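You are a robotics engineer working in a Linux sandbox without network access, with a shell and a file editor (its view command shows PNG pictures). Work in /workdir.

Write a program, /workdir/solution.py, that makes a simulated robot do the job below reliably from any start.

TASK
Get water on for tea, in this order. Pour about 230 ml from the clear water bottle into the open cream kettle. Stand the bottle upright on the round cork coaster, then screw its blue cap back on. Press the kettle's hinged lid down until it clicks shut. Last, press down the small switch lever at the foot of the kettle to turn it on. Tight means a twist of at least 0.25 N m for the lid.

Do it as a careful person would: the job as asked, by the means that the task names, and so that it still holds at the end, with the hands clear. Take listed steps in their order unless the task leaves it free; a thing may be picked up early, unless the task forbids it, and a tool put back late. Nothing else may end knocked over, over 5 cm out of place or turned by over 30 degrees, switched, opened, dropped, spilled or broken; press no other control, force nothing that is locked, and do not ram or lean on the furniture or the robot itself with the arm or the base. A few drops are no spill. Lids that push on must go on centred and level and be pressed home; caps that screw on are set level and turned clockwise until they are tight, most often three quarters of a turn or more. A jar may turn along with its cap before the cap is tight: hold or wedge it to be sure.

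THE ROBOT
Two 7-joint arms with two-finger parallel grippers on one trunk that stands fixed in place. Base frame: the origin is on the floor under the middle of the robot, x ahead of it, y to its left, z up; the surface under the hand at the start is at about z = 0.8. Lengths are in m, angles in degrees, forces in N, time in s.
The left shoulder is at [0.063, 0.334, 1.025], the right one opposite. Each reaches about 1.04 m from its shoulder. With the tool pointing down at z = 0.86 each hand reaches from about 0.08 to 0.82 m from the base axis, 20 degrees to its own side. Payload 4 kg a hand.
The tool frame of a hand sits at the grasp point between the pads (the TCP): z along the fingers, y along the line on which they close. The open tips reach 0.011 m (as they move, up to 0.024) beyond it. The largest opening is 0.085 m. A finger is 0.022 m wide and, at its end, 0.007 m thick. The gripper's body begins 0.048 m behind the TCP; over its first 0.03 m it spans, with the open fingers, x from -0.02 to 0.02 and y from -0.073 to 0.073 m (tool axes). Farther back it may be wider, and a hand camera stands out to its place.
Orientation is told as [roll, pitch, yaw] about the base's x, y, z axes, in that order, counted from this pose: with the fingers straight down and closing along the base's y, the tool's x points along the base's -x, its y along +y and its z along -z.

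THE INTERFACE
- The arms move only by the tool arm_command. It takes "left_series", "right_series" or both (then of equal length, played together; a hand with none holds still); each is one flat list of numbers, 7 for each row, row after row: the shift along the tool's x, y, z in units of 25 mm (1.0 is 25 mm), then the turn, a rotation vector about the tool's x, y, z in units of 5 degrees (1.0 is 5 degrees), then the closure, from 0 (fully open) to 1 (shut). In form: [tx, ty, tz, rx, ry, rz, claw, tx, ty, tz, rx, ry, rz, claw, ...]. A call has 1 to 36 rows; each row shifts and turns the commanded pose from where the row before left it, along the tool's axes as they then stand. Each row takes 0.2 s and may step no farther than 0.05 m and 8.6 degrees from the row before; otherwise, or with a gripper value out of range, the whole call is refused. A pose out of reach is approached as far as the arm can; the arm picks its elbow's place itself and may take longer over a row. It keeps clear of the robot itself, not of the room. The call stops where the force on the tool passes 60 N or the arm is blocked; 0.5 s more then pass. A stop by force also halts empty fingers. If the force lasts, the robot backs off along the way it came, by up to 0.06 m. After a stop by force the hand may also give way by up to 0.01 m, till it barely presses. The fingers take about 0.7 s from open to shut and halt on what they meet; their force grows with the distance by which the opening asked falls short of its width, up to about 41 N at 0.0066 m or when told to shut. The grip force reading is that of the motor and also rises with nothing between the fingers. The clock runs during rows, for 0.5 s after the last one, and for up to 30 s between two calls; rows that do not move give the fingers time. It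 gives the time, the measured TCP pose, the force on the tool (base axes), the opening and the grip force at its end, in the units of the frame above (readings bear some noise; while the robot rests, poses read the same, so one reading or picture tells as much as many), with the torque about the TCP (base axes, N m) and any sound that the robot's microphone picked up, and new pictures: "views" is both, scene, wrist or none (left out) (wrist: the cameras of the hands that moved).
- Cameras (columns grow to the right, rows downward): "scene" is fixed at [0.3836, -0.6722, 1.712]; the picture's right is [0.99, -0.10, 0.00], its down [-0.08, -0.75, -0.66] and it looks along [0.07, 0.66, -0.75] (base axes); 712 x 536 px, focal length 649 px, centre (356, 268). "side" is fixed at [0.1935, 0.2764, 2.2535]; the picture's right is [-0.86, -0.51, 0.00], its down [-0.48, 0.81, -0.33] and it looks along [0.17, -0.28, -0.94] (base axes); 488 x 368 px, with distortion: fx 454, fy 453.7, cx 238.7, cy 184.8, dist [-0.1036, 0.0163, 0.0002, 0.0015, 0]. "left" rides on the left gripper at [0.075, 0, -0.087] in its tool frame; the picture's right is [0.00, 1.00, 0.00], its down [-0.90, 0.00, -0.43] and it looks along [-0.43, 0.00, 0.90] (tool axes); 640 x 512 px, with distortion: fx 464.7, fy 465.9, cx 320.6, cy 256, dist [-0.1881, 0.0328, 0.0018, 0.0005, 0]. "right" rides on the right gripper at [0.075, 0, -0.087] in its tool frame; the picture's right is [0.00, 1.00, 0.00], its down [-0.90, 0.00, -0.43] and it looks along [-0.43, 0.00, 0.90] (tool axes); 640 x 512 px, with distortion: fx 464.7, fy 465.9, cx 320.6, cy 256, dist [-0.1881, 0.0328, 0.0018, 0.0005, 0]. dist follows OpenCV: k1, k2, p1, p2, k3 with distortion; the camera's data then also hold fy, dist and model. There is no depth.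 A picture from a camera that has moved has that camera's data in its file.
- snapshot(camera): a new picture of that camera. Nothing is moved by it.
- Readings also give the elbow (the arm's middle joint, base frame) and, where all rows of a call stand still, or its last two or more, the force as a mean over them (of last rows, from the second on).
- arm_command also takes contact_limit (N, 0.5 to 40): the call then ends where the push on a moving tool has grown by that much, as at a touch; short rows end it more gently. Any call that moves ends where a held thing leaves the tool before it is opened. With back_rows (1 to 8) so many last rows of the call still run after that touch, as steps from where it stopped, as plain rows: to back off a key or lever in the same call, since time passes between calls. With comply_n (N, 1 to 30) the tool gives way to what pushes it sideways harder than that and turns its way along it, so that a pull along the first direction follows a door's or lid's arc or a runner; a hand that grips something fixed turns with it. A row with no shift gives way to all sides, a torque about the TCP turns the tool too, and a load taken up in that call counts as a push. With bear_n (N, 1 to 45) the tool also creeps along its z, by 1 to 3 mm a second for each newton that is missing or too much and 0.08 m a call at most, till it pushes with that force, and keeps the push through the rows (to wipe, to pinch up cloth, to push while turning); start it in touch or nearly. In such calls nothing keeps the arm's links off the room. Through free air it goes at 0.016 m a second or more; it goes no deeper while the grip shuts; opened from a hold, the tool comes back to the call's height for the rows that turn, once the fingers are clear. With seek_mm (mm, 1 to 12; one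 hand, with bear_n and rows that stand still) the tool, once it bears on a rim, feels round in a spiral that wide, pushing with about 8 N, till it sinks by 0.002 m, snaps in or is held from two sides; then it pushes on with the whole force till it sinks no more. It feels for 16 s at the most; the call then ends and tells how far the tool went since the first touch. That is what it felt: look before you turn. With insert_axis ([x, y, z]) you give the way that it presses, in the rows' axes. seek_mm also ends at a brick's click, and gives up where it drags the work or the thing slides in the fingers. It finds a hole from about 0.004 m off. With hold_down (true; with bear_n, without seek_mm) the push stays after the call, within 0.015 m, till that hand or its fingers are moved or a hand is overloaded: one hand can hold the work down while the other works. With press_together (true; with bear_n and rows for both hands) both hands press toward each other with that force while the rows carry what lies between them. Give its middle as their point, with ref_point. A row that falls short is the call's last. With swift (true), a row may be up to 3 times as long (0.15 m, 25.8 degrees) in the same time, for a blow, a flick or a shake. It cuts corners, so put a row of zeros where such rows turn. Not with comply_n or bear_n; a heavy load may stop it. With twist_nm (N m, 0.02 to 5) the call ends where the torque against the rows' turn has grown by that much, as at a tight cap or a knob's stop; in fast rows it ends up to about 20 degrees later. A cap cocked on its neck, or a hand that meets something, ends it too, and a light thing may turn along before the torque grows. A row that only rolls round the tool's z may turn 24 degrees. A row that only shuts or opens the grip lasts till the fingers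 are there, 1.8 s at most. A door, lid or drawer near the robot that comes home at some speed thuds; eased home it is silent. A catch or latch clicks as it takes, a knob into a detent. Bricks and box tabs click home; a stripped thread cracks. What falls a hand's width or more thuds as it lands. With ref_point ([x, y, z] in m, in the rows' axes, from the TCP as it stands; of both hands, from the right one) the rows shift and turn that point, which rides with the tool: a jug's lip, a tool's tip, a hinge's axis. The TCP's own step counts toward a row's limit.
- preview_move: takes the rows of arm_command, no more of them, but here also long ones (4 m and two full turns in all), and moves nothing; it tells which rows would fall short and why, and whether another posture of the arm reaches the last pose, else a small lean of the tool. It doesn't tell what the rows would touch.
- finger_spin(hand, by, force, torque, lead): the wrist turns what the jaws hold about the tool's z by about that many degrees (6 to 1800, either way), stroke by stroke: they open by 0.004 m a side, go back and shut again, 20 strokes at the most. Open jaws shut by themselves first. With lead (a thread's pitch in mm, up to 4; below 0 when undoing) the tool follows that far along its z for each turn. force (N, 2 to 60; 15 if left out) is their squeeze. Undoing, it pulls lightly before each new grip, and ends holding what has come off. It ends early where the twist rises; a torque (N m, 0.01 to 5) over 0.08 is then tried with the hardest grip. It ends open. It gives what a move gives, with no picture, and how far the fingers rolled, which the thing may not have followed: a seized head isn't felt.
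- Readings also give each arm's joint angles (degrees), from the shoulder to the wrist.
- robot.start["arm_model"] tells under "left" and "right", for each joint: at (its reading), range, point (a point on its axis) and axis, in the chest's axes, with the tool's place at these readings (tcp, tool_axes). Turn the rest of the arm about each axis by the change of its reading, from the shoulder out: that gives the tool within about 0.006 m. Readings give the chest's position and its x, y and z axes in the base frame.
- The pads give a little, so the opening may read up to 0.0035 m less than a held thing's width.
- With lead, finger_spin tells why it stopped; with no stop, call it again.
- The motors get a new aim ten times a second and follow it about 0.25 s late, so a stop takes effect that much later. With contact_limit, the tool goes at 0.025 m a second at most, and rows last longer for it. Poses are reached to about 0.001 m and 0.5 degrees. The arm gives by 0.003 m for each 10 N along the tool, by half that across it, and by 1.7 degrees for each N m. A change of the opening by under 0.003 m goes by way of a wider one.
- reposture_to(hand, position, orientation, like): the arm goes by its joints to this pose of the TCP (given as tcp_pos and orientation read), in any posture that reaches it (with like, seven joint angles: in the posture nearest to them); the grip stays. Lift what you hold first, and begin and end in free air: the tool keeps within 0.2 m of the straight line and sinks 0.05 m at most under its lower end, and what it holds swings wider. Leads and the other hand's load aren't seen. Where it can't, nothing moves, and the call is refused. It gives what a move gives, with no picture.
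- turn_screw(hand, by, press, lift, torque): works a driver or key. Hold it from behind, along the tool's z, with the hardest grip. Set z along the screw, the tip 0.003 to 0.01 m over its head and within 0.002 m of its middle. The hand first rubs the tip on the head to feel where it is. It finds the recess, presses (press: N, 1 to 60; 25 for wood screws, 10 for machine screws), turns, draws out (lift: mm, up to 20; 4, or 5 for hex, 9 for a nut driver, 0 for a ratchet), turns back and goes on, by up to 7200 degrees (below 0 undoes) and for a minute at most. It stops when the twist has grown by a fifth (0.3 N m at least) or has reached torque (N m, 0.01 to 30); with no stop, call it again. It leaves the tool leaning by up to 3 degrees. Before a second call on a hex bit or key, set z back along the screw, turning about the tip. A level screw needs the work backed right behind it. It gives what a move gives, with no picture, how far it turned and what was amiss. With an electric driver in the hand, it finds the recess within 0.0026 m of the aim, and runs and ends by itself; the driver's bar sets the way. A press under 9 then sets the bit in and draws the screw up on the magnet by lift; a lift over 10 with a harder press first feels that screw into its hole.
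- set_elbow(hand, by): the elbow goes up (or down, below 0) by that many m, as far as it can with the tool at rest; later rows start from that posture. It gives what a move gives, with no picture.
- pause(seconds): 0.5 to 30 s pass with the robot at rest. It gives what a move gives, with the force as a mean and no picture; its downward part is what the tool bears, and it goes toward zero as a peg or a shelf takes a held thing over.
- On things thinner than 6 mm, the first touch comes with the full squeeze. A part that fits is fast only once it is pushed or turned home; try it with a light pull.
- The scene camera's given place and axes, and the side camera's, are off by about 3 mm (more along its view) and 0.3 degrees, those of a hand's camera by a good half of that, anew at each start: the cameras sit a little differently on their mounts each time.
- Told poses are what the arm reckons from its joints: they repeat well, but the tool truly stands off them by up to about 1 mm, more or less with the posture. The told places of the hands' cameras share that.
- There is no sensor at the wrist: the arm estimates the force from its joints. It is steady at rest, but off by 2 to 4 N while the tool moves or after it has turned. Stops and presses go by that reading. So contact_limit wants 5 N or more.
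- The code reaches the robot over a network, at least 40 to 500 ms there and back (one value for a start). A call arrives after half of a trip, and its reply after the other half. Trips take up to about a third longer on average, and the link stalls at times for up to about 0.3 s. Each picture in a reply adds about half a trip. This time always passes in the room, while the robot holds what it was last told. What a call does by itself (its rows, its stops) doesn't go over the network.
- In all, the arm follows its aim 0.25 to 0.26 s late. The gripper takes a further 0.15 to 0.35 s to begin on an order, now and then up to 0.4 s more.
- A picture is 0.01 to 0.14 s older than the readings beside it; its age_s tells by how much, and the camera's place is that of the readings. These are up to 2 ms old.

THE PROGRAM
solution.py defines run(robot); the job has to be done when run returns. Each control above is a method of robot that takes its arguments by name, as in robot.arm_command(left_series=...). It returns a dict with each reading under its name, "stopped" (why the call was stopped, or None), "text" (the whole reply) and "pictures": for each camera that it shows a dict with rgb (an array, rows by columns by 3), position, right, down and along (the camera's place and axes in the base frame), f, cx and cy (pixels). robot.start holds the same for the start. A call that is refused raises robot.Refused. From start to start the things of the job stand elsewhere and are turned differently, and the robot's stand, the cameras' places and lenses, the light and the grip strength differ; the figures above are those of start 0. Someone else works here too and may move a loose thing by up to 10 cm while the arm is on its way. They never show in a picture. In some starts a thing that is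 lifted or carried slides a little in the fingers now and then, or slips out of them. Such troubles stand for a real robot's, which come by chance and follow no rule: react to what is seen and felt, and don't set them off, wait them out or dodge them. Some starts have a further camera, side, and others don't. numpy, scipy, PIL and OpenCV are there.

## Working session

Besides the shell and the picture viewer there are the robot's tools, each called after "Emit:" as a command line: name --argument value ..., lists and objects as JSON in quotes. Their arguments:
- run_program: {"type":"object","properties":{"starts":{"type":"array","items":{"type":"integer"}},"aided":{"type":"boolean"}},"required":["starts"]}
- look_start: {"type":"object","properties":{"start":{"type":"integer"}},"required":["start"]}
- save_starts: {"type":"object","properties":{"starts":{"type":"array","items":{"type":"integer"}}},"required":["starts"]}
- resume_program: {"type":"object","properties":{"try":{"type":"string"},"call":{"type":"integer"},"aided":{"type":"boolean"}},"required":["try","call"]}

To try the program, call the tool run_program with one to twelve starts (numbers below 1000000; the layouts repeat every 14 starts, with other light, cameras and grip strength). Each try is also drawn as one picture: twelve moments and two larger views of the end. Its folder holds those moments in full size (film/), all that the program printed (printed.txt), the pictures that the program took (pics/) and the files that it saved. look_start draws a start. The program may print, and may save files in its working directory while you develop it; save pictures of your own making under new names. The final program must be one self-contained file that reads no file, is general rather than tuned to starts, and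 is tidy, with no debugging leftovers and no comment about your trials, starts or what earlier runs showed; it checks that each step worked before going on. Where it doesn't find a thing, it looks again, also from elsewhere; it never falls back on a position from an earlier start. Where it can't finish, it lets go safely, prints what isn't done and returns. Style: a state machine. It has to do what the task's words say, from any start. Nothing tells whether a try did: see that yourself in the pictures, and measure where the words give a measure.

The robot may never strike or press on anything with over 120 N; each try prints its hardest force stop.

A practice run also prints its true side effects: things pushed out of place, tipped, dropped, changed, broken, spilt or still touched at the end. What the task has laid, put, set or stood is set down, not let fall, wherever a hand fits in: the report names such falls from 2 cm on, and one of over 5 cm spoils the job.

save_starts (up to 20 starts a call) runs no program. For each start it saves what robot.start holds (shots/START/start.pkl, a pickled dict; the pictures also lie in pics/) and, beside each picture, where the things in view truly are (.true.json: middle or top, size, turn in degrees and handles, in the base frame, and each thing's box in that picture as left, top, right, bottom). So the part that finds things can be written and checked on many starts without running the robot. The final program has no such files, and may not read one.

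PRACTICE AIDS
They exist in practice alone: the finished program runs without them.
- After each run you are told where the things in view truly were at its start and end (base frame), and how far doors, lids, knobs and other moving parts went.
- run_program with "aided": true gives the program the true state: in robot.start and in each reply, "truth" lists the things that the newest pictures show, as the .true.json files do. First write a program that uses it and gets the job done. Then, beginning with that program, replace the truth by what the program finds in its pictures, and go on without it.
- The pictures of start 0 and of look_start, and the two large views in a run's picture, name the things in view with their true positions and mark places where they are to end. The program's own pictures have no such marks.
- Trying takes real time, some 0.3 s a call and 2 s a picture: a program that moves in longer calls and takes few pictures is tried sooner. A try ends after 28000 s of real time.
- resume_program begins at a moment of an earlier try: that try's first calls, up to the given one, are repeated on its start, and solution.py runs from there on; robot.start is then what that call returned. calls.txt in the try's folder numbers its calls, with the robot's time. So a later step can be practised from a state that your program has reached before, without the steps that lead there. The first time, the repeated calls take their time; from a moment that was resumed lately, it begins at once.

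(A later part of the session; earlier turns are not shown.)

```bash
cd /workdir; ls; ls dev dev/src runs; wc -l dev/src/*; cat dev/build.sh; cat dev/dbg.py
```

```text
__pycache__
dev
mont.py
pics
runs
shots
solution.py
start0
summ.py
v
dev:
arm.py
base.py
brief.sh
build.sh
cam.py
cloud0.npy
cloud12.npy
cloud5.npy
cloud9.npy
cloud_0.npy
cloud_1.npy
cloud_10.npy
cloud_11.npy
cloud_12.npy
cloud_13.npy
cloud_2.npy
cloud_3.npy
cloud_4.npy
cloud_5.npy
cloud_6.npy
cloud_7.npy
cloud_8.npy
cloud_9.npy
clouds.py
d1.txt
d2.txt
data.py
dbg.py
dry.py
dry.sh
e1.py
e2.py
e3.py
e4.py
e5.py
e6.py
e7.py
e8.py
ed.py
kin.py
lg.sh
res.py
src
src_v1
t1.py
t10.py
t11.py
t12.py
t13.py
t14.py
t15.py
t16.py
t17.py
t18.py
t19.py
t2.py
t20.py
t21.py
t22.py
t23.py
t3.py
t4.py
t5.py
t6.py
t7.py
t8.py
t9.py

dev/src:
a_geometry.py
b_view.py
c_match.py
d_clutter.py
e_hand.py
f_job.py

runs:
002_start0
003_start0
004_start0
005_start0
006_start0
007_start0
008_start0
009_start0
010_start1
010_start6
011_start0
011_start10
011_start11
011_start12
011_start13
011_start2
011_start3
011_start4
011_start5
011_start7
011_start8
011_start9
012_start0
013_start0
014_start0
014_start5
015_start0
015_start5
016_start14
016_start15
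016_start16
016_start17
016_start18
016_start19
  143 dev/src/a_geometry.py
   75 dev/src/b_view.py
  144 dev/src/c_match.py
   86 dev/src/d_clutter.py
  176 dev/src/e_hand.py
  468 dev/src/f_job.py
 1092 total
#!/bin/sh
cd /workdir/dev; cat src/*.py "$@" > ../solution.py; python3 -m py_compile ../solution.py

# ================= development log
import os,time,traceback,pickle
_L=open('log.txt','w')
def log(*a): print(*a,file=_L,flush=True)
np.set_printoptions(suppress=True,precision=4,linewidth=220)
class _Spy:
    def __init__(s,r): s.r=r; s.start=r.start; s.Refused=r.Refused; s.n=0; s.seen={}
    def __getattr__(s,name):
        f=getattr(s.r,name)
        def call(**kw):
            s.n+=1
            try: r=f(**kw)
            except s.Refused as e: log(s.n,name,'REFUSED',e); raise
            if name=='snapshot':
                log(s.n,'snap',kw['camera'])
                for t in r.get('truth') or []:
                    c=t.get('centre',t.get('top')); k=t['name']+str(np.round(t['size'][0],2) if t['name']=='lid' else '')
                    if c is None: continue
                    if k=='coaster': c=c[:2]
                    if k in s.seen and .002<np.abs(np.subtract(c,s.seen[k])).max() and (t['name'] in('water bottle','coaster','kettle','lid') or np.abs(np.subtract(c,s.seen[k])).max()<.12): log('      TRUTH',k,s.seen[k],'->',c,t.get('tilt',''))
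                    s.seen[k]=c
                return r
            h=kw.get('hand') or ('left' if 'left_series' in kw else 'right')
            x=[l[:200] for l in r['text'].split('\n') if l and not l.startswith(('left_','right_','chest','clock','truth')) and 'joints allow' not in l]
            if name=='preview_move': log(s.n,'preview',h,x)
            else: log(s.n,name[:7],h[0],'t',r['clock'],r[h+'_tcp_pos'],'w',r[h+'_gripper_width'],'q',[round(q) for q in r[h+'_joint angles']],'F',r[h+'_contact_force'],{k:v for k,v in kw.items() if 'series' not in k and k not in('hand','position','orientation','like')} or '',x or '')
            return r
        return call
def _wrap(owner,name,show):
    f=getattr(owner,name) if owner else globals()[name]
    def g(*a,**k):
        r=f(*a,**k); log('   ',name,show(a,r)); return r
    setattr(owner,name,g) if owner else globals().__setitem__(name,g)
_wrap(None,'search',lambda a,r:'%s %s fit %.2f d %s'%(a[0].__name__,r[0],r[1],((r[0]-a[2])*1000).round(1)))
_wrap(None,'find_kettle',lambda a,r:r)
_wrap(Job,'water_in_bottle',lambda a,r:r)
_wrap(Job,'ranked',lambda a,r:[(k,round(a[0].clutter.clearance(a[1][k],a[2])*1000)) for k in r[:5]])
_wrap(Job,'carrying_way',lambda a,r:(r,round(a[0].right.arm.ease(a[0].right.joints,[a[0].right.pose,*a[1][r]]),2)))
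_wrap(Hand,'set_out',lambda a,r:(r,round(a[0].arm.ease(a[0].joints,a[1]),2)))
_wrap(Job,'look_at_held_bottle',lambda a,r:a[0].ring_in_grip*1000)
_wrap(Job,'look_at_held_cap',lambda a,r:a[0].cap_in_hand)
for _s in State:
    def _mk(n,f):
        def g(self):
            log('==',n,'after call',self.robot.n,'cpu',round(time.process_time()))
            pickle.dump({k:(v.points if k=='clutter' and v else None if k=='setbacks' else [x.value for x in v] if k=='done' else v) for k,v in self.__dict__.items() if k not in('robot','left','right')}|{'closures':(self.left.closure,self.right.closure)},open(f'job_{self.robot.n}_{n}.pkl','wb'))
            try: return f(self)
            except Setback as e: log('!! SETBACK',n,e); raise
        return g
    setattr(Job,_s.value,_mk(_s.value,getattr(Job,_s.value)))
_run=run
def run(robot):
    try:
        if 'RESUME' in globals():
            spy=_Spy(robot); spy.start=robot.pause(seconds=.5); spy.n=RESUME_N+1; job=Job(spy); d=pickle.loads(RESUME)
            job.left.closure,job.right.closure=d.pop('closures'); d['clutter']=d['clutter'] is not None and Clutter(d['clutter']) or None
            d.pop('setbacks',0); d['done']={State(x) for x in d['done']}; job.__dict__.update(d); job.run(State(RESUME_STATE))
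        else: _run(_Spy(robot))
    except Exception: t=traceback.format_exc(); log(t); print(t[-300:])
```

```bash
cd /workdir; cat dev/src/f_job.py
```

```text
# ---------------------------------------------------------------- the job

SHUT, OPEN, CAP_OPEN = 1.0, 0.0, 0.42
FINGERTIP, FINGERTIP_EDGE = np.array([0.0, 0.0, 0.024]), np.array([-0.011, 0.0, 0.024])
BOTTLE_DIP, PRESS_DIP, CARRY_Z = 30, 62, 1.13
GRIP_FRAME = aim(0, BOTTLE_DIP).T
BOTTLE_IN_HAND = np.vstack([hand_spheres(0.06), [(*GRIP_FRAME @ (z * UP), 0.033) for z in np.arange(-0.11, 0.03, 0.02)]])
CAREFULLY = {"step": 0.02, "swing": 4.0}
ATTEMPTS = 4


class State(Enum):
    START = "start"
    SURVEY = "survey"
    TAKE_BOTTLE = "take_bottle"
    POUR = "pour"
    STAND_BOTTLE = "stand_bottle"
    TAKE_CAP = "take_cap"
    SCREW_CAP = "screw_cap"
    SHUT_LID = "shut_lid"
    SWITCH_ON = "switch_on"
    RECOVER = "recover"
    GIVE_UP = "give_up"


STEPS = {State.POUR: "pour the water", State.STAND_BOTTLE: "stand the bottle on the coaster",
         State.SCREW_CAP: "screw the cap on", State.SHUT_LID: "shut the lid", State.SWITCH_ON: "switch the kettle on"}


class Job:
    """The states of the job. Each does one step, checks it and returns the next state."""

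    def __init__(self, robot):
        self.robot = robot
        self.left, self.right = Hand(robot, "left"), Hand(robot, "right")
        self.done, self.setbacks = set(), Counter()
        self.clutter = self.kettle = self.kettle_heading = self.bottle = self.cap = self.coaster = None
        self.grip_width = self.ring_in_grip = self.cap_in_hand = self.cap_heading = self.full_ml = None

    def run(self, state=State.START):
        while state:
            try:
                state = getattr(self, state.value)()
            except (Setback, self.robot.Refused) as setback:
                print(f"{state.value}: {setback}")
                self.setbacks[state] += 1
                state = State.RECOVER if self.setbacks[state] < ATTEMPTS else State.GIVE_UP

    def next_state(self, *finished):
        self.done.update(finished)
        step = next((step for step in STEPS if step not in self.done), None)
        if step in (State.POUR, State.STAND_BOTTLE) and not self.holds_bottle():
            return State.TAKE_BOTTLE
        return State.TAKE_CAP if step is State.SCREW_CAP else step

    # ---- shared means

    def ranked(self, ways, spheres, preferred):
        """The keys of the passable ways: those with most room first, or with room enough, those nearest the preferred."""
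        room = {key: self.clutter.clearance(way, spheres) for key, way in ways.items()}
        return sorted((key for key in ways if room[key] > -0.02),
                      key=lambda key: 3e-4 * abs(key - preferred) - min(room[key], 0.015))

    def set_out(self, hand, ways, opening, preferred, sequel=lambda key: []):
        """Takes an empty hand to the start of the best of these ways, and tells which that is."""
        keys = self.ranked(ways, hand_spheres(opening), preferred)[:5]
        for least in (0.3, -0.5):
            for key in keys:
                if hand.set_out(ways[key] + sequel(key), least):
                    return key
        raise Setback(f"the {hand.side} hand has no way there")

    def carrying_way(self, ways, preferred):
        """The key of the best of these ways for the held bottle."""
        hand = self.right
        keys = self.ranked(ways, BOTTLE_IN_HAND, preferred)[:4]
        require(keys, "there is no room for the bottle")
        return max(keys, key=lambda key: min(hand.arm.ease(hand.joints, [hand.pose, *ways[key]]), 0.3))

    def find(self, thing, views, expected, reach, margin, least, name):
        place, fit = search(thing, views, expected, reach, margin)
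        require(fit > least, f"{name} is not to be seen")
        return place

    def find_bottle(self, views, expected, reach):
        ring = self.find(ring_shape, views, expected + RING_HEIGHT * UP, reach, 0.003, 0.16 if len(views) > 2 else 0.3, "the bottle")
        return ring - RING_HEIGHT * UP

    def find_cap(self, views, expected, reach):
        return self.find(cap_shape, views, expected, reach, 0.004, 0.6, "the cap")

    def find_coaster(self, views, expected, reach):
        return self.find(coaster_shape, views, expected, reach, 0.006, 0.4, "the coaster")

    def of_kettle(self, point):
        return self.kettle + turn(UP, self.kettle_heading) @ point

    def holds_bottle(self):
        return self.right.closure == SHUT and self.right.opening > 0.015

    def holds_cap(self):
        return self.left.closure == SHUT and self.left.opening > 0.008

    # ---- survey

    def start(self):
        self.left.go_home(withdraw=False)
        self.right.go_home(withdraw=False)
        return State.SURVEY

    def survey(self):
        sweeps = []
        for hand, first_y in ((self.right, -0.36), (self.left, 0.44)):
            sweeps.append([])
            for i in range(5):
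                place = [0.35 + 0.05 * (i % 2), first_y - 0.1 * i * hand.outward, 1.34]
                hand.move(camera_pose(place, -5 * (i + 1) * hand.outward, 64.5 - 7 * (i % 2)))
                sweeps[-1].append(hand.look())
            hand.move(hand.home)
        views = sweeps[0] + sweeps[1]
        self.clutter = Clutter(map_clutter(sweeps))
        self.kettle, self.kettle_heading, fit = find_kettle(views, TABLE_MIDDLE, TABLE_REACH, State.SHUT_LID not in self.done)
        require(fit > 0.35, "the kettle is not to be seen")
        if State.SCREW_CAP not in self.done:
            self.coaster = self.find_coaster(views, TABLE_MIDDLE, TABLE_REACH)
            rough = self.find_bottle(views, TABLE_MIDDLE + COASTER_HEIGHT / 2 * UP, TABLE_REACH)
            rough[2] = TABLE_Z + (COASTER_HEIGHT if apart(rough, self.coaster) < COASTER_RADIUS else 0)
            self.bottle = self.find_bottle(views, rough, (0.009, 0.009, 0))
            if apart(self.bottle, self.coaster) > 0.015:
                self.done.discard(State.STAND_BOTTLE)
            self.cap = self.find_cap(views, TABLE_MIDDLE, TABLE_REACH)
            self.clutter.remove(self.bottle, BOTTLE_RADIUS + 0.016, BOTTLE_HEIGHT + 0.02)
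            self.clutter.remove(self.cap, CAP_RADIUS + 0.012, 0.05)
        return self.next_state()

    # ---- the bottle

    def close_on_bottle(self, eye, dip, offset, headings, preferred, sequel=lambda heading: []):
        """The right hand comes up to the bottle and grips it, while a hand watches it. Gives that hand's views."""
        hand = self.right
        aside = np.zeros(3) if eye is hand else np.array([0, -0.22, 0])

        def near(heading, back):
            axes = aim(heading, BOTTLE_DIP)
            return self.bottle + GRIP_HEIGHT * UP - back * axes[:, 2], axes

        def gripping(heading):
            return near(heading, 0)[0] + turn(UP, heading) @ offset, aim(heading, dip)

        def way(heading):
            start, axes = near(heading, 0.15)
            return [(on_lane(start) + aside, axes), (start + 0.1 * UP, axes), (start, axes), gripping(heading)]

        hand.grip(OPEN)
        heading = self.set_out(hand, {heading: way(heading) for heading in headings}, 0.085, preferred, sequel)
        hand.move(*way(heading)[1:3])
        views = []
        for back in (0.07, 0.02, None):
            views.append(eye.look())
            seen = self.find_bottle(views[-1:], self.bottle, (0.03, 0.03, 0))
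            require(apart(seen, self.bottle) < 0.015, "the bottle has been moved")
            self.bottle = seen
            hand.move(near(heading, back) if back else gripping(heading), step=0.015, swing=4, within=0.002)
        self.grip_width = hand.grip(SHUT)
        require(0.052 < self.grip_width < 0.068, "the fingers did not close on the bottle")
        return views

    def look_at_held_bottle(self):
        """Finds the ring in the grip's frame: at the TCP, with z along the bottle. Gives the view in that frame."""
        hand = self.right
        require(hand.opening > self.grip_width - 0.008, "the bottle has slipped")
        view = hand.look().in_frame(hand.place, hand.axes @ GRIP_FRAME)
        expected = (RING_HEIGHT - GRIP_HEIGHT) * UP
        self.ring_in_grip = self.find(ring_shape, [view], expected, (0.024, 0.003, 0.03), 0.003, 0.3, "the held bottle")
        return view

    def holding(self, foot, heading):
        """The pose of the right hand that has the held bottle upright with its foot there."""
        return foot + (RING_HEIGHT - self.ring_in_grip[2]) * UP, aim(heading, BOTTLE_DIP)

    def take_bottle(self):
        hand = self.right
        self.ring_in_grip = (RING_HEIGHT - GRIP_HEIGHT) * UP

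        def lifting(heading):
            return [self.holding(self.bottle + height * UP - back * level(heading), heading)
                    for height, back in ((0.03, 0.005), (0.15, 0.015), (CARRY_Z - TABLE_Z - GRIP_HEIGHT, 0.12))]

        def sequel(heading):
            way = lifting(heading) + ([] if State.POUR in self.done else self.pouring(-25, 0, 45, 90, 45, 0))
            return way + self.way_to(self.coaster, 50, way[-1][0])

        views = self.close_on_bottle(hand, BOTTLE_DIP, np.zeros(3), range(-20, 65, 5), 15, sequel)
        if self.full_ml is None:
            surface, fit = search(water_shape, views[:2], self.bottle + 0.1 * UP, (0.002, 0.002, 0.06), 0.001)
            self.full_ml = volume_below(surface[2] - self.bottle[2])
        way = lifting(heading_of(hand.axes[:, 2]))
        hand.move(way[0], step=0.01)
        self.look_at_held_bottle()
        hand.move(*way[1:], **CAREFULLY)
        self.look_at_held_bottle()
        return self.next_state()

    def water_in_bottle(self):
        view = self.look_at_held_bottle()
        foot = self.ring_in_grip - RING_HEIGHT * UP
        surface, fit = search(water_shape, [view], foot + 0.09 * UP, (0.004, 0.004, 0.06), 0.001)
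        return volume_below(surface[2] - foot[2]), fit

    def pouring(self, slant, *tilts):
        """Poses that tilt the bottle toward the kettle, at a slant to its spout, the mouth over it once water runs."""
        heading, poses = self.kettle_heading - 180 + slant, []
        place, axes = self.holding(-BOTTLE_HEIGHT * UP, heading + 75)
        for tilt in tilts:
            back = np.interp(tilt, [0, 45, 65], [0.17, 0.06, 0.018])
            height = KETTLE_HEIGHT + np.interp(tilt, [0, 45, 70, 88], [0.2, 0.16, 0.115, 0.095])
            tipped = turn(level(heading + 90), tilt)
            poses.append((self.kettle - back * level(heading) + height * UP + tipped @ place, tipped @ axes))
        return poses

    def pour(self):
        hand = self.right
        slant = self.carrying_way({slant: self.pouring(slant, 0, 20, 45, 65, 80, 92) for slant in range(-35, 0, 10)}, -25)
        hand.move(*self.pouring(slant, 0), **CAREFULLY)
        self.look_at_held_bottle()
        tilt = tilt_that_keeps(self.full_ml - POUR_ML)
        hand.move(*self.pouring(slant, 20, 45, 55, 65), step=0.02, swing=3.5)
        hand.move(*self.pouring(slant, 70, 80, tilt), step=0.02, swing=0.6, within=0.002)
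        hand.wait(16)
        hand.move(*self.pouring(slant, 70, 65, 45, 20, 0), **CAREFULLY)
        hand.wait(1)
        self.water_in_bottle()
        return self.next_state(State.POUR)

    def way_to(self, foot, heading, start):
        """The way of the held bottle from a place at carrying height to stand with its foot there."""
        place, axes = self.holding(foot + COASTER_HEIGHT * UP, heading)
        corner = np.array([min(place[0], LANE_X + 0.06), start[1], CARRY_Z])
        return [(corner, aim(heading / 2, BOTTLE_DIP)), (np.array([*place[:2], CARRY_Z]), axes), (place, axes)]

    def set_bottle_down(self, foot):
        """Feels for the support from a height that allows for the bottle having slid down in the fingers."""
        hand = self.right
        slid = np.interp(self.grip_width - hand.opening, [0, 0.015, 0.03], [0, 0.035, 0.06])
        place, axes = foot + (GRIP_HEIGHT + slid) * UP, aim(heading_of(hand.axes[:, 2]), BOTTLE_DIP)
        if hand.place[2] > place[2] + 0.03:
            hand.move((place + 0.025 * UP, axes), step=0.012, swing=3, within=0.002)
        for _ in range(4):
            before = hand.place[2]
            require(hand.touch((foot[2] + GRIP_HEIGHT - 0.02 - before) * UP, 6), "the bottle did not touch down")
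            if hand.place[2] > before - 0.002:
                break
        self.bottle = np.array([*hand.place[:2], foot[2]])
        self.let_go_of_bottle()

    def let_go_of_bottle(self):
        self.right.grip(OPEN)
        self.right.shift(-0.08 * aim(heading_of(self.right.axes[:, 2]), BOTTLE_DIP)[:, 2])

    def coaster_stays(self):
        seen = self.find_coaster([self.left.look()], self.coaster, (0.13, 0.13, 0))
        if apart(seen, self.coaster) < 0.01:
            return True
        self.coaster = seen
        return False

    def stand_bottle(self):
        hand, eye = self.right, self.left
        require(eye.set_out([looking_at(self.coaster + 0.05 * UP, -50, 50, 0.48)]), "the left hand cannot watch the coaster")
        self.coaster_stays()
        ways = {heading: self.way_to(self.coaster, heading, hand.place) for heading in range(20, 80, 10)}
        heading = self.carrying_way(ways, 50)
        hand.move(*ways[heading][:2], **CAREFULLY)
        if not self.coaster_stays():
            return State.STAND_BOTTLE
        require(hand.opening > self.grip_width - 0.015, "the bottle has slipped")
        hand.move(self.holding(self.coaster + 0.07 * UP, heading), step=0.012)
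        if not self.coaster_stays():
            hand.move(ways[heading][1], **CAREFULLY)
            return State.STAND_BOTTLE
        self.set_bottle_down(self.coaster + COASTER_HEIGHT * UP)
        seen = self.find_bottle([eye.look()], self.bottle, (0.03, 0.03, 0))
        require(self.coaster_stays() and apart(seen, self.coaster) < 0.015, "the bottle is not on the coaster")
        hand.go_home()
        eye.go_home()
        return self.next_state(State.STAND_BOTTLE)

    # ---- the cap

    def take_cap(self):
        hand = self.left
        rim = level(np.arange(0, 360, 10))
        self.clutter.add(np.vstack([self.bottle + BOTTLE_RADIUS * rim + 0.15 * UP,
                                    self.bottle + RING_RADIUS * rim + BOTTLE_HEIGHT * UP]))

        def at(heading, height):
            return self.cap + height * UP, aim(heading, 90)

        def way(heading):
            front = np.array([LANE_X, self.cap[1], UNDER_SHELF_Z + 0.03])
            return [(front, aim(heading / 2, 90)), at(heading, UNDER_SHELF_Z - TABLE_Z), at(heading, CAP_GRIP_HEIGHT)]

        hand.grip(CAP_OPEN)
        heading = self.set_out(hand, {heading: way(heading) for heading in range(-180, 130, 10)}, 0.05, 0)
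        self.clutter.remove(self.bottle, BOTTLE_RADIUS + 0.002, BOTTLE_HEIGHT + 0.02)
        hand.move(way(heading)[1])
        for height in (0.13, 0.06, CAP_GRIP_HEIGHT, None):
            seen = self.find_cap([hand.look()], self.cap, (0.03, 0.03, 0))
            require(apart(seen, self.cap) < 0.015, "the cap has been moved")
            self.cap = seen
            if height or not hand.is_at(at(heading, CAP_GRIP_HEIGHT), 0.002):
                hand.move(at(heading, height or CAP_GRIP_HEIGHT), step=0.015, within=0.0015)
        require(0.027 < hand.grip(SHUT) < 0.036, "the fingers did not close on the cap")
        self.cap_in_hand, self.cap_heading = hand.in_tool(self.cap), heading
        hand.move(at(heading, 0.045), step=0.01)
        self.look_at_held_cap()
        hand.move(at(heading, UNDER_SHELF_Z - TABLE_Z), step=0.025)
        self.look_at_held_cap()
        return State.SCREW_CAP

    def look_at_held_cap(self):
        hand = self.left
        require(self.holds_cap(), "the cap has left the fingers")
        view = hand.look()
        cap = self.find(cap_shape, [view], hand.in_room(self.cap_in_hand), (0.012, 0.012, 0), 0.002, 0.5, "the held cap")
        self.cap_in_hand = hand.in_tool(cap)
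        return view

    def screw_cap(self):
        hand, heading = self.left, 90
        hover = np.array([*self.bottle[:2], UNDER_SHELF_Z])
        hand.move(((hand.place + hover) / 2, aim((heading + self.cap_heading) / 2, 90)),
                  (hover - 0.02 * level(heading), aim(heading, 90)), step=0.025)
        self.close_on_bottle(hand, 18, np.array([-0.005, 0, -0.007]), range(30, 75, 5), 50)
        pushed = self.find_bottle([hand.look()], self.bottle, (0.015, 0.015, 0)) - self.bottle
        self.right.move((self.right.place - pushed * GRIP_HEIGHT / RING_HEIGHT, self.right.axes), within=0.001)
        self.bottle = self.find_bottle([self.look_at_held_cap()], self.bottle, (0.015, 0.015, 0))
        lip, axes = self.bottle + BOTTLE_HEIGHT * UP, aim(heading, 90)
        hand.move((lip + 0.012 * UP - axes @ self.cap_in_hand, axes), step=0.01, within=0.001)
        self.look_at_held_cap()
        require(hand.touch(-0.026 * UP, 5), "the cap did not touch the neck")
        hand.hold_still(4, bear_n=8, seek_mm=5)
        hand.look()
        self.right.look()
        for _ in range(3):
            reply = hand.note(self.robot.finger_spin(hand="left", by=360, force=20, torque=CAP_TORQUE, lead=2.7))
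            if reply["stopped"]:
                break
        hand.grip(CAP_OPEN)
        hand.shift((UNDER_SHELF_Z - hand.place[2]) * UP)
        hand.look()
        self.let_go_of_bottle()
        self.right.look()
        hand.go_home()
        self.right.go_home()
        return self.next_state(State.SCREW_CAP)

    # ---- the kettle

    def look_at_kettle(self, lid_open):
        hand, views = self.right, []
        for heading in (25, -5):
            hand.move(looking_at(self.kettle + 0.1 * UP, heading, 62, 0.45))
            views.append(hand.look())
        self.kettle, self.kettle_heading, fit = find_kettle(views, self.kettle, (0.12, 0.12, 0), lid_open)
        require(fit > 0.35, "the kettle is not to be seen")
        return views

    def shut_lid(self):
        hand = self.right
        self.look_at_kettle(True)

        def behind_lid(slant, angle, gap):
            axes = aim(self.kettle_heading + slant, PRESS_DIP)
            return self.of_kettle(LID_HINGE + turn([0, -1, 0], angle) @ [0.107, 0, gap]) - axes @ FINGERTIP, axes

        def way(slant):
            start, axes = behind_lid(slant, 82, 0.045)
            return [(on_lane(start), axes), (np.array([*start[:2], LANE_Z - 0.02]), axes), (start, axes)]

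        def push(slant):
            return [behind_lid(slant, angle, 0.012 if angle > 30 else 0.02) for angle in (82, 70, 55, 40, 25, 12)]

        hand.grip(SHUT)
        clicks = hand.clicks
        slant = self.set_out(hand, {slant: way(slant) for slant in (-20, -40, -60)}, 0, -40, push)
        hand.move(*way(slant)[1:])
        hand.move(*push(slant), step=0.008, swing=3)
        hand.move((self.of_kettle(LID_KNOB + 0.012 * UP) - hand.axes @ FINGERTIP_EDGE, hand.axes), step=0.01)
        require(hand.touch(-0.025 * UP, 10), "the lid's knob was not felt")
        hand.shift(0.04 * UP)
        require(hand.clicks > clicks, "the lid did not click")
        hand.go_home()
        return self.next_state(State.SHUT_LID)

    def switch_on(self):
        hand = self.right
        hand.grip(OPEN)
        self.look_at_kettle(False)
        paddle = self.of_kettle(SWITCH_RADIUS * level(SWITCH_HEADING) + SWITCH_HEIGHT * UP)
        axes = aim(self.kettle_heading + SWITCH_HEADING - 155, PRESS_DIP)

        def above(height):
            return paddle + height * UP - axes @ FINGERTIP_EDGE, axes

        watch = (above(0.27)[0] - 0.03 * level(heading_of(axes[:, 2])), axes)
        hand.grip(SHUT)
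        clicks = hand.clicks
        require(hand.set_out([(np.array([*watch[0][:2], 1.15]), axes), watch, above(0)]), "the right hand has no way to the switch")
        hand.move(watch)
        hand.look()
        hand.move(above(0.05), above(0.008), step=0.02, within=0.002)
        hand.touch(-0.02 * UP, 8)
        hand.move(above(0.05), watch)
        hand.look()
        require(hand.clicks > clicks, "the switch did not click")
        hand.go_home()
        return self.next_state(State.SWITCH_ON)

    # ---- setbacks

    def put_bottle_back(self):
        hand = self.right
        if apart(hand.place, self.bottle) > 0.025:
            upright = aim(heading_of(hand.axes[:, 2]), BOTTLE_DIP)
            hand.move((np.array([*hand.place[:2], max(hand.place[2], CARRY_Z)]), upright), **CAREFULLY)
            ways = {heading: self.way_to(self.bottle, heading, hand.place) for heading in range(-20, 80, 10)}
            hand.move(*ways[self.carrying_way(ways, 15)][:2], **CAREFULLY)
        self.set_bottle_down(self.bottle)

    def put_cap_back(self):
        hand, axes = self.left, aim(self.cap_heading, 90)
        above = np.array([*self.cap[:2], UNDER_SHELF_Z])
        way = [(on_lane(above), axes), (np.array([*on_lane(above)[:2], UNDER_SHELF_Z + 0.02]), axes), (above, axes),
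               (self.cap + (CAP_GRIP_HEIGHT + 0.015) * UP, axes)]
        require(hand.set_out(way), "the left hand has no way back")
        hand.move(*way[1:])
        hand.touch(-0.02 * UP, 6)
        hand.grip(CAP_OPEN)

    def clear_hands(self):
        """Sets down whatever is held and takes both hands home, empty."""
        self.left.go_home()
        if self.holds_bottle():
            self.put_bottle_back()
        self.right.go_home()
        if self.holds_cap():
            self.put_cap_back()
        self.left.go_home()
        for hand in (self.left, self.right):
            hand.grip(OPEN)

    def recover(self):
        self.clear_hands()
        return State.SURVEY

    def give_up(self):
        try:
            self.clear_hands()
        except (Setback, self.robot.Refused) as setback:
            print(f"The hands could not be cleared: {setback}")
        print("Not done:", "; ".join(words for step, words in STEPS.items() if step not in self.done))
        return None


def run(robot):
    Job(robot).run()
```

```bash
cd /workdir; cat dev/src/e_hand.py
```

```text
# ---------------------------------------------------------------- the arms

class Setback(Exception):
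    """A step did not come out as it should."""


def require(condition, complaint):
    if not condition:
        raise Setback(complaint)


class Arm:
    """An arm's joints, to foresee its postures: it follows the rows with the least joint motion."""

    def __init__(self, start, side):
        model, chest = start["arm_model"][side], np.array(start["chest position"])
        self.at, self.range = np.array(model["at"]), np.array(model["range"])
        self.points, self.directions = np.array(model["point"]) + chest, np.array(model["axis"])
        self.tcp, self.tool = np.array(model["tcp"]) + chest, np.array(model["tool_axes"]).T

    def step(self, joints, pose):
        """Steps the joints toward a pose. Also gives the elbow's place and the miss before that step."""
        axes, shift, points, directions = np.eye(3), np.zeros(3), [], []
        turns = Rotation.from_rotvec(self.directions * (joints - self.at)[:, None], degrees=True).as_matrix()
        for point, direction, rotation in zip(self.points, self.directions, turns):
            points.append(axes @ point + shift)
            directions.append(axes @ direction)
            shift, axes = shift + axes @ (point - rotation @ point), axes @ rotation
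        tcp = axes @ self.tcp + shift
        miss = np.r_[pose[0] - tcp, 0.3 * Rotation.from_matrix(pose[1] @ (axes @ self.tool).T).as_rotvec()]
        effect = np.hstack([np.cross(directions, tcp - np.array(points)), 0.3 * np.array(directions)])
        change = np.degrees(effect @ np.linalg.solve(effect.T @ effect + 1e-5 * np.eye(6), miss))
        return joints + change / max(1, np.abs(change).max() / 15), points[3], np.linalg.norm(miss)

    def ease(self, joints, poses):
        """1 where the arm follows the poses off its joints' ends, its elbow high; below 0 where it hardly can."""
        ease = 1.0
        for pose in along(poses, 0.02, 4):
            joints, elbow, miss = self.step(self.step(joints, pose)[0], pose)
            spare = min((joints - self.range[:, 0]).min(), (self.range[:, 1] - joints).min())
            ease = min(ease, spare / 10, (elbow[2] - 1.05) / 0.2, (elbow[1] - ELBOW_MIN_Y) / 0.08, 2 - miss / 0.015)
            if ease < -1:
                break
        return ease

    def postures(self, pose):
        """Postures for a pose, with the elbow leaning either way and the wrist bent either way."""
        heading = heading_of(pose[0] - 0.31 * pose[1][:, 2] - self.points[1])
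        for lean in (0, -30, 30, -60, 60):
            joints = np.array([heading + lean, 25, lean, 100, 0, 45, 0])
            for _ in range(25):
                joints = self.step(joints, pose)[0]
            for posture in (joints, joints * [1, 1, 1, 1, 1, -1, 1] + [0, 0, 0, 0, 180, 0, 180]):
                yield (posture + 180) % 360 - 180


class Hand:
    """One arm, moved through poses: pairs of the TCP's place and the tool's axes in the base frame."""

    def __init__(self, robot, side):
        self.robot, self.side, self.arm = robot, side, Arm(robot.start, side)
        self.outward = 1 if side == "left" else -1
        self.home = (np.array([LANE_X, 0.09 + 0.45 * self.outward, LANE_Z]), aim(15 + 15 * self.outward, 40))
        self.closure, self.clicks = 0.0, 0
        self.note(robot.start)

    def note(self, reply):
        self.place = np.array(reply[f"{self.side}_tcp_pos"], float)
        orientation = Rotation.from_euler("xyz", reply[f"{self.side}_orientation"], degrees=True)
        self.axes = orientation.as_matrix() @ FINGERS_DOWN
        self.joints = np.array(reply[f"{self.side}_joint angles"], float)
        self.opening = reply[f"{self.side}_gripper_width"]
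        self.clicks += any("heard" in line and "click" in line for line in reply.get("text", "").splitlines())
        return reply

    @property
    def pose(self):
        return self.place, self.axes

    def in_tool(self, point):
        return self.axes.T @ (point - self.place)

    def in_room(self, point):
        return self.place + self.axes @ point

    def is_at(self, pose, tolerance):
        return (np.linalg.norm(pose[0] - self.place) < tolerance
                and np.linalg.norm(turn_between(self.axes, pose[1])) < 400 * tolerance)

    def _series(self, poses, step, swing):
        way, rows = along([self.pose, *poses], step, swing), []
        for last, pose in zip(way, way[1:]):
            rows += [*(last[1].T @ (pose[0] - last[0]) / 0.025), *(turn_between(last[1], pose[1]) / 5), self.closure]
        return [float(value) for value in rows]

    def _play(self, series, **limits):
        """Plays rows and tells why they were stopped, if they were."""
        for first in range(0, len(series), 36 * 7):
            part = {f"{self.side}_series": series[first:first + 36 * 7]}
            stopped = self.note(self.robot.arm_command(**part, **limits))["stopped"]
            if stopped:
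                return stopped
        return None

    def move(self, *poses, step=0.035, swing=7.0, within=0.006):
        """Goes through the poses in free air and makes sure of the last one."""
        for _ in range(3):
            stopped = self._play(self._series(poses, step, swing))
            require(not stopped, f"the {self.side} hand was stopped: {stopped}")
            if self.is_at(poses[-1], within):
                return
            require(self.is_at(poses[-1], 0.02), f"the {self.side} hand fell short of its aim")
            poses = poses[-1:]
        require(self.is_at(poses[-1], 0.008), f"the {self.side} hand fell short of its aim")

    def shift(self, by, step=0.015):
        self.move((self.place + by, self.axes), step=step)

    def touch(self, shift, force):
        """Shifts slowly till the push has grown by that force, and tells whether it did."""
        return bool(self._play(self._series([(self.place + shift, self.axes)], 0.002, 1), contact_limit=force))

    def hold_still(self, rows, **limits):
        return self._play(([0.0] * 6 + [self.closure]) * rows, **limits)

    def grip(self, closure):
        self.closure = closure
        self.hold_still(1)
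        return self.opening

    def wait(self, seconds):
        self.note(self.robot.pause(seconds=seconds))

    def look(self):
        return View(self.robot.snapshot(camera=self.side)["pictures"][self.side], self.opening)

    def take_posture(self, pose, joints):
        orientation = Rotation.from_matrix(pose[1] @ FINGERS_DOWN).as_euler("xyz", degrees=True)
        self.note(self.robot.reposture_to(hand=self.side, position=pose[0].tolist(), orientation=orientation.tolist(),
                                          like=[float(angle) for angle in joints]))
        require(self.is_at(pose, 0.02), f"the {self.side} arm did not take its posture")

    def set_out(self, way, least=-0.5):
        """Goes along the lane to a way's first pose, in a posture that follows that way with that ease, if any does."""
        present = self.arm.ease(self.joints, [self.pose, *way])
        if present < 0.7:
            postures = [(self.arm.ease(joints, way), joints) for joints in self.arm.postures(way[0])]
            for ease, joints in sorted(postures, key=lambda entry: -entry[0]):
                if ease > max(present + 0.1, least):
                    with contextlib.suppress(self.robot.Refused):
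                        self.take_posture(way[0], joints)
                        return True
        if present > least:
            self.move(way[0])
        return present > least

    def withdraw(self):
        """Backs and rises out of whatever is near and comes forward to the lane."""
        place, axes = self.pose
        points_down = axes[2, 2] < -0.8
        back = place if points_down or place[2] > 1.02 else place - 0.12 * axes[:, 2]
        above = np.array([*back[:2], max(back[2], UNDER_SHELF_Z if points_down else 1.16)])
        front = np.array([*on_lane(above)[:2], above[2]])
        self.move(*((stop, axes) for stop in (back, above, front, on_lane(above))))

    def go_home(self, withdraw=True):
        """Leaves the long way to the arm's own planner, from farther along the lane if it finds none."""
        if withdraw and not self.is_at(self.home, 0.02):
            self.withdraw()
        for _ in range(4):
            with contextlib.suppress(self.robot.Refused):
                return self.take_posture(self.home, HOME_POSTURE)
            self.shift(np.clip(self.home[0] - self.place, -0.1, 0.1), step=0.03)
            self.note(self.robot.set_elbow(hand=self.side, by=0.2))
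        raise Setback(f"the {self.side} arm has no way home")
```

```bash
cd /workdir; cat dev/src/a_geometry.py dev/src/b_view.py
```

```text
"""Get water on for tea: pour, stand the bottle on its coaster, cap it, shut the kettle, switch it on.

run() steps through the states of Job. The things are found in the pictures of the two hand cameras
by their known shapes and colours; whatever else stands on the table is mapped by stereo and avoided.
Lengths are in m, angles in degrees, volumes in ml.
"""
import contextlib
import copy
import math
from collections import Counter
from enum import Enum
from functools import cached_property

import cv2
import numpy as np
from scipy.spatial import cKDTree
from scipy.spatial.transform import Rotation

# ---------------------------------------------------------------- the things

POUR_ML = 230
CAP_TORQUE = 0.5

TABLE_Z = 0.8
TABLE_MIDDLE, TABLE_REACH = np.array([0.61, 0.075, TABLE_Z]), (0.35, 0.6, 0)
LANE_X, LANE_Z = 0.42, 1.22   # the hands cross the room here, above the things and in front of the wall shelf
UNDER_SHELF_Z = 1.08          # the highest that a hand pointing down may be beyond the lane
ELBOW_MIN_Y = -0.56           # keeps the right elbow off the side wall
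HOME_POSTURE = (0, -27, 0, 113, 0, 44, 0)

BOTTLE_RADIUS, BOTTLE_HEIGHT, GRIP_HEIGHT = 0.032, 0.213, 0.135
BOTTLE_INSIDE = ([0.0015, 0.008, 0.133, 0.14, 0.192, 0.213], [0.025, 0.0305, 0.0305, 0.0295, 0.0115, 0.011])
RING_RADIUS, RING_HEIGHT = 0.0156, 0.201
CAP_RADIUS, CAP_HEIGHT, CAP_GRIP_HEIGHT = 0.016, 0.013, 0.026
COASTER_RADIUS, COASTER_HEIGHT = 0.05, 0.006

# The kettle's frame: on the table under its axis, x toward the spout, z up.
KETTLE_HEIGHT = 0.21
LID_HINGE = np.array([-0.064, 0.0, 0.215])
LID_KNOB = np.array([0.011, 0.0, 0.243])
SWITCH_HEADING, SWITCH_RADIUS, SWITCH_HEIGHT = 120, 0.116, 0.042

# ---------------------------------------------------------------- geometry

UP = np.array([0.0, 0.0, 1.0])
FINGERS_DOWN = np.diag([-1.0, 1.0, -1.0])
CAMERA_MOUNT = np.array([0.075, 0.0, -0.087])
CAMERA_PITCH = 25.5


def turn(axis, degrees):
    return Rotation.from_rotvec(np.radians(degrees) * np.asarray(axis, float)).as_matrix()


def turn_between(axes, other):
    """The rotation vector, in degrees and in the first frame, that leads to the second."""
    return Rotation.from_matrix(axes.T @ other).as_rotvec(degrees=True)


def level(heading):
    """The level unit vector (or vectors) of a heading; 0 is ahead, 90 is to the left."""
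    angle = np.radians(heading)
    return np.stack([np.cos(angle), np.sin(angle), np.zeros_like(angle)], axis=-1)


def heading_of(vector):
    return math.degrees(math.atan2(vector[1], vector[0]))


def aim(heading, dip):
    """Tool axes with the fingers pointing along a heading, dipped below level, and the camera on top."""
    sin, cos = math.sin(math.radians(dip)), math.cos(math.radians(dip))
    along, top = cos * level(heading) - sin * UP, sin * level(heading) + cos * UP
    return np.column_stack([top, np.cross(along, top), along])


def camera_pose(place, heading, dip):
    """The tool pose that puts the hand's camera at a place, looking along a heading and dip."""
    axes = aim(heading, dip - CAMERA_PITCH)
    return np.asarray(place, float) - axes @ CAMERA_MOUNT, axes


def looking_at(target, heading, dip, distance):
    return camera_pose(target - distance * aim(heading, dip)[:, 2], heading, dip)


def along(poses, step, swing):
    """The straight ways from pose to pose, as poses at most a step and a swing apart."""
    way = [poses[0]]
    for start, end in zip(poses, poses[1:]):
        shift, rotation = end[0] - start[0], turn_between(start[1], end[1])
        count = max(1, math.ceil(max(np.linalg.norm(shift) / step, np.linalg.norm(rotation) / swing)))
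        way += [(start[0] + share * shift, start[1] @ turn(rotation, share))
                for share in np.arange(1, count + 1) / count]
    return way


def on_lane(place):
    return np.array([min(place[0], LANE_X), place[1], LANE_Z])


def apart(place, other):
    """The level distance between two places."""
    return math.hypot(place[0] - other[0], place[1] - other[1])


def hand_spheres(opening):
    """Spheres (x, y, z, radius) in the tool frame that cover a hand with that finger opening."""
    reach = np.interp(opening, [0.03, 0.06, 0.085], [0.024, 0.02, 0.011])
    knuckle = np.interp(opening, [0.03, 0.085], [0.052, 0.06])
    pad = opening / 2 + 0.005
    spheres = [(0, 0, z, 0.04) for z in (-0.09, -0.12, -0.15)]
    spheres += [(0, 0, z, 0.048) for z in np.arange(-0.18, -0.36, -0.03)]
    spheres += [(-0.037, 0, -0.1, 0.022), (0.08, 0, -0.1, 0.021)]
    for side in (-1, 1):
        spheres += [(x, side * pad, reach - z, 0.007) for x in (-0.005, 0.005) for z in (0.006, 0.018, 0.03)]
        spheres += [(0, side * (pad + 0.008), reach - 0.042, 0.016), (0, side * knuckle, -0.055, 0.017),
                    (0, side * knuckle, -0.075, 0.017), (0.055, side * 0.026, -0.148, 0.022)]
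    return np.array(spheres)


# ---------------------------------------------------------------- water

SLICE = 0.0002
SLICE_HEIGHTS = np.arange(BOTTLE_INSIDE[0][0], BOTTLE_HEIGHT, SLICE)
SLICE_RADII = np.interp(SLICE_HEIGHTS, *BOTTLE_INSIDE)
LIP_HEAD = 0.003


def volume_below(height):
    """The water in the upright bottle when it stands that high."""
    return 1e6 * SLICE * math.pi * (SLICE_RADII[SLICE_HEIGHTS < height] ** 2).sum()


def tilt_that_keeps(volume):
    """The tilt at which the bottle has all but stopped running with that much left in it."""
    tilts = np.arange(100.0, 55.0, -0.25)
    angles = np.radians(tilts)[:, None]
    depth = (LIP_HEAD + (BOTTLE_HEIGHT - SLICE_HEIGHTS) * np.cos(angles)) / np.sin(angles)
    chord = np.clip((SLICE_RADII[-1] - depth) / SLICE_RADII, -1, 1)
    kept = 1e6 * SLICE * (SLICE_RADII ** 2 * (np.arccos(chord) - chord * np.sqrt(1 - chord ** 2))).sum(axis=1)
    return float(np.interp(volume, kept, tilts))


# ---------------------------------------------------------------- pictures

class View:
    """A picture of a hand's camera, with the means to look up points of the room in it."""

    def __init__(self, picture, opening):
        self.rgb = np.asarray(picture["rgb"], np.float32)
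        self.origin = np.array(picture["position"], float)
        self.axes = Rotation.from_matrix(np.column_stack([picture[k] for k in ("right", "down", "along")])).as_matrix()
        self.focal = np.array([picture["f"], picture.get("fy", picture["f"])], float)
        self.centre = np.array([picture["cx"], picture["cy"]], float)
        self.dist = np.array(picture.get("dist", [0] * 5), float)
        self.free = self._not_fingers(opening)

    def _not_fingers(self, opening):
        tool_to_camera = np.array([[0, 1, 0], [-1, 0, 0], [0, 0, 1]]) @ turn([0, 1, 0], CAMERA_PITCH)
        free = np.ones(self.rgb.shape[:2], np.float32)
        for *centre, radius in hand_spheres(opening):
            local = tool_to_camera @ (centre - CAMERA_MOUNT)
            if centre[2] > -0.06:
                column, row = self._pixels(local, clip=False)
                cv2.circle(free, (int(column), int(row)), int(1.2 * self.focal[0] * radius / local[2]), 0, -1)
        return free

    def _pixels(self, local, clip=True):
        x, y = (local[..., i] / np.maximum(local[..., 2], 1e-6) for i in (0, 1))
        k1, k2, p1, p2, k3 = self.dist
        r2 = np.minimum(x * x + y * y, 1.5)
        gain = 1 + r2 * (k1 + r2 * (k2 + r2 * k3))
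        bent = np.stack([x * gain + 2 * p1 * x * y + p2 * (r2 + 2 * x * x),
                         y * gain + 2 * p2 * x * y + p1 * (r2 + 2 * y * y)], axis=-1)
        return np.clip(bent * self.focal + self.centre, -1e4, 1e4)

    def in_frame(self, origin, axes):
        """The same picture for points told in another frame."""
        view = copy.copy(self)
        view.origin, view.axes = axes.T @ (self.origin - origin), axes.T @ self.axes
        return view

    def project(self, points):
        return self._pixels((np.asarray(points) - self.origin) @ self.axes)

    def sample(self, channel, points):
        """A channel's values where the points are seen; NaN outside the picture or behind the fingers."""
        pixels = self.project(points).astype(np.float32)
        grid = pixels.reshape(len(pixels), -1, 2)
        values = cv2.remap(channel, grid, None, cv2.INTER_LINEAR)
        seen = cv2.remap(self.free, grid, None, cv2.INTER_LINEAR) > 0.99
        return np.where(seen, values, np.nan).reshape(pixels.shape[:-1])

    @cached_property
    def logs(self):
        return np.log(cv2.GaussianBlur(self.rgb, (0, 0), 0.7) + 8)

    @cached_property
    def light(self):
        return self.logs.mean(axis=2)

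    @cached_property
    def blue(self):
        return self.logs[..., 2] - (self.logs[..., 0] + self.logs[..., 1]) / 2

    @cached_property
    def cork(self):
        return cv2.GaussianBlur(self.light / 2 - self.blue, (0, 0), 1.0)

    @cached_property
    def soft(self):
        return cv2.GaussianBlur(self.light, (0, 0), 0.8)

    @cached_property
    def cool(self):
        return cv2.GaussianBlur(self.logs[..., 2] - self.logs[..., 0], (0, 0), 0.8)
```

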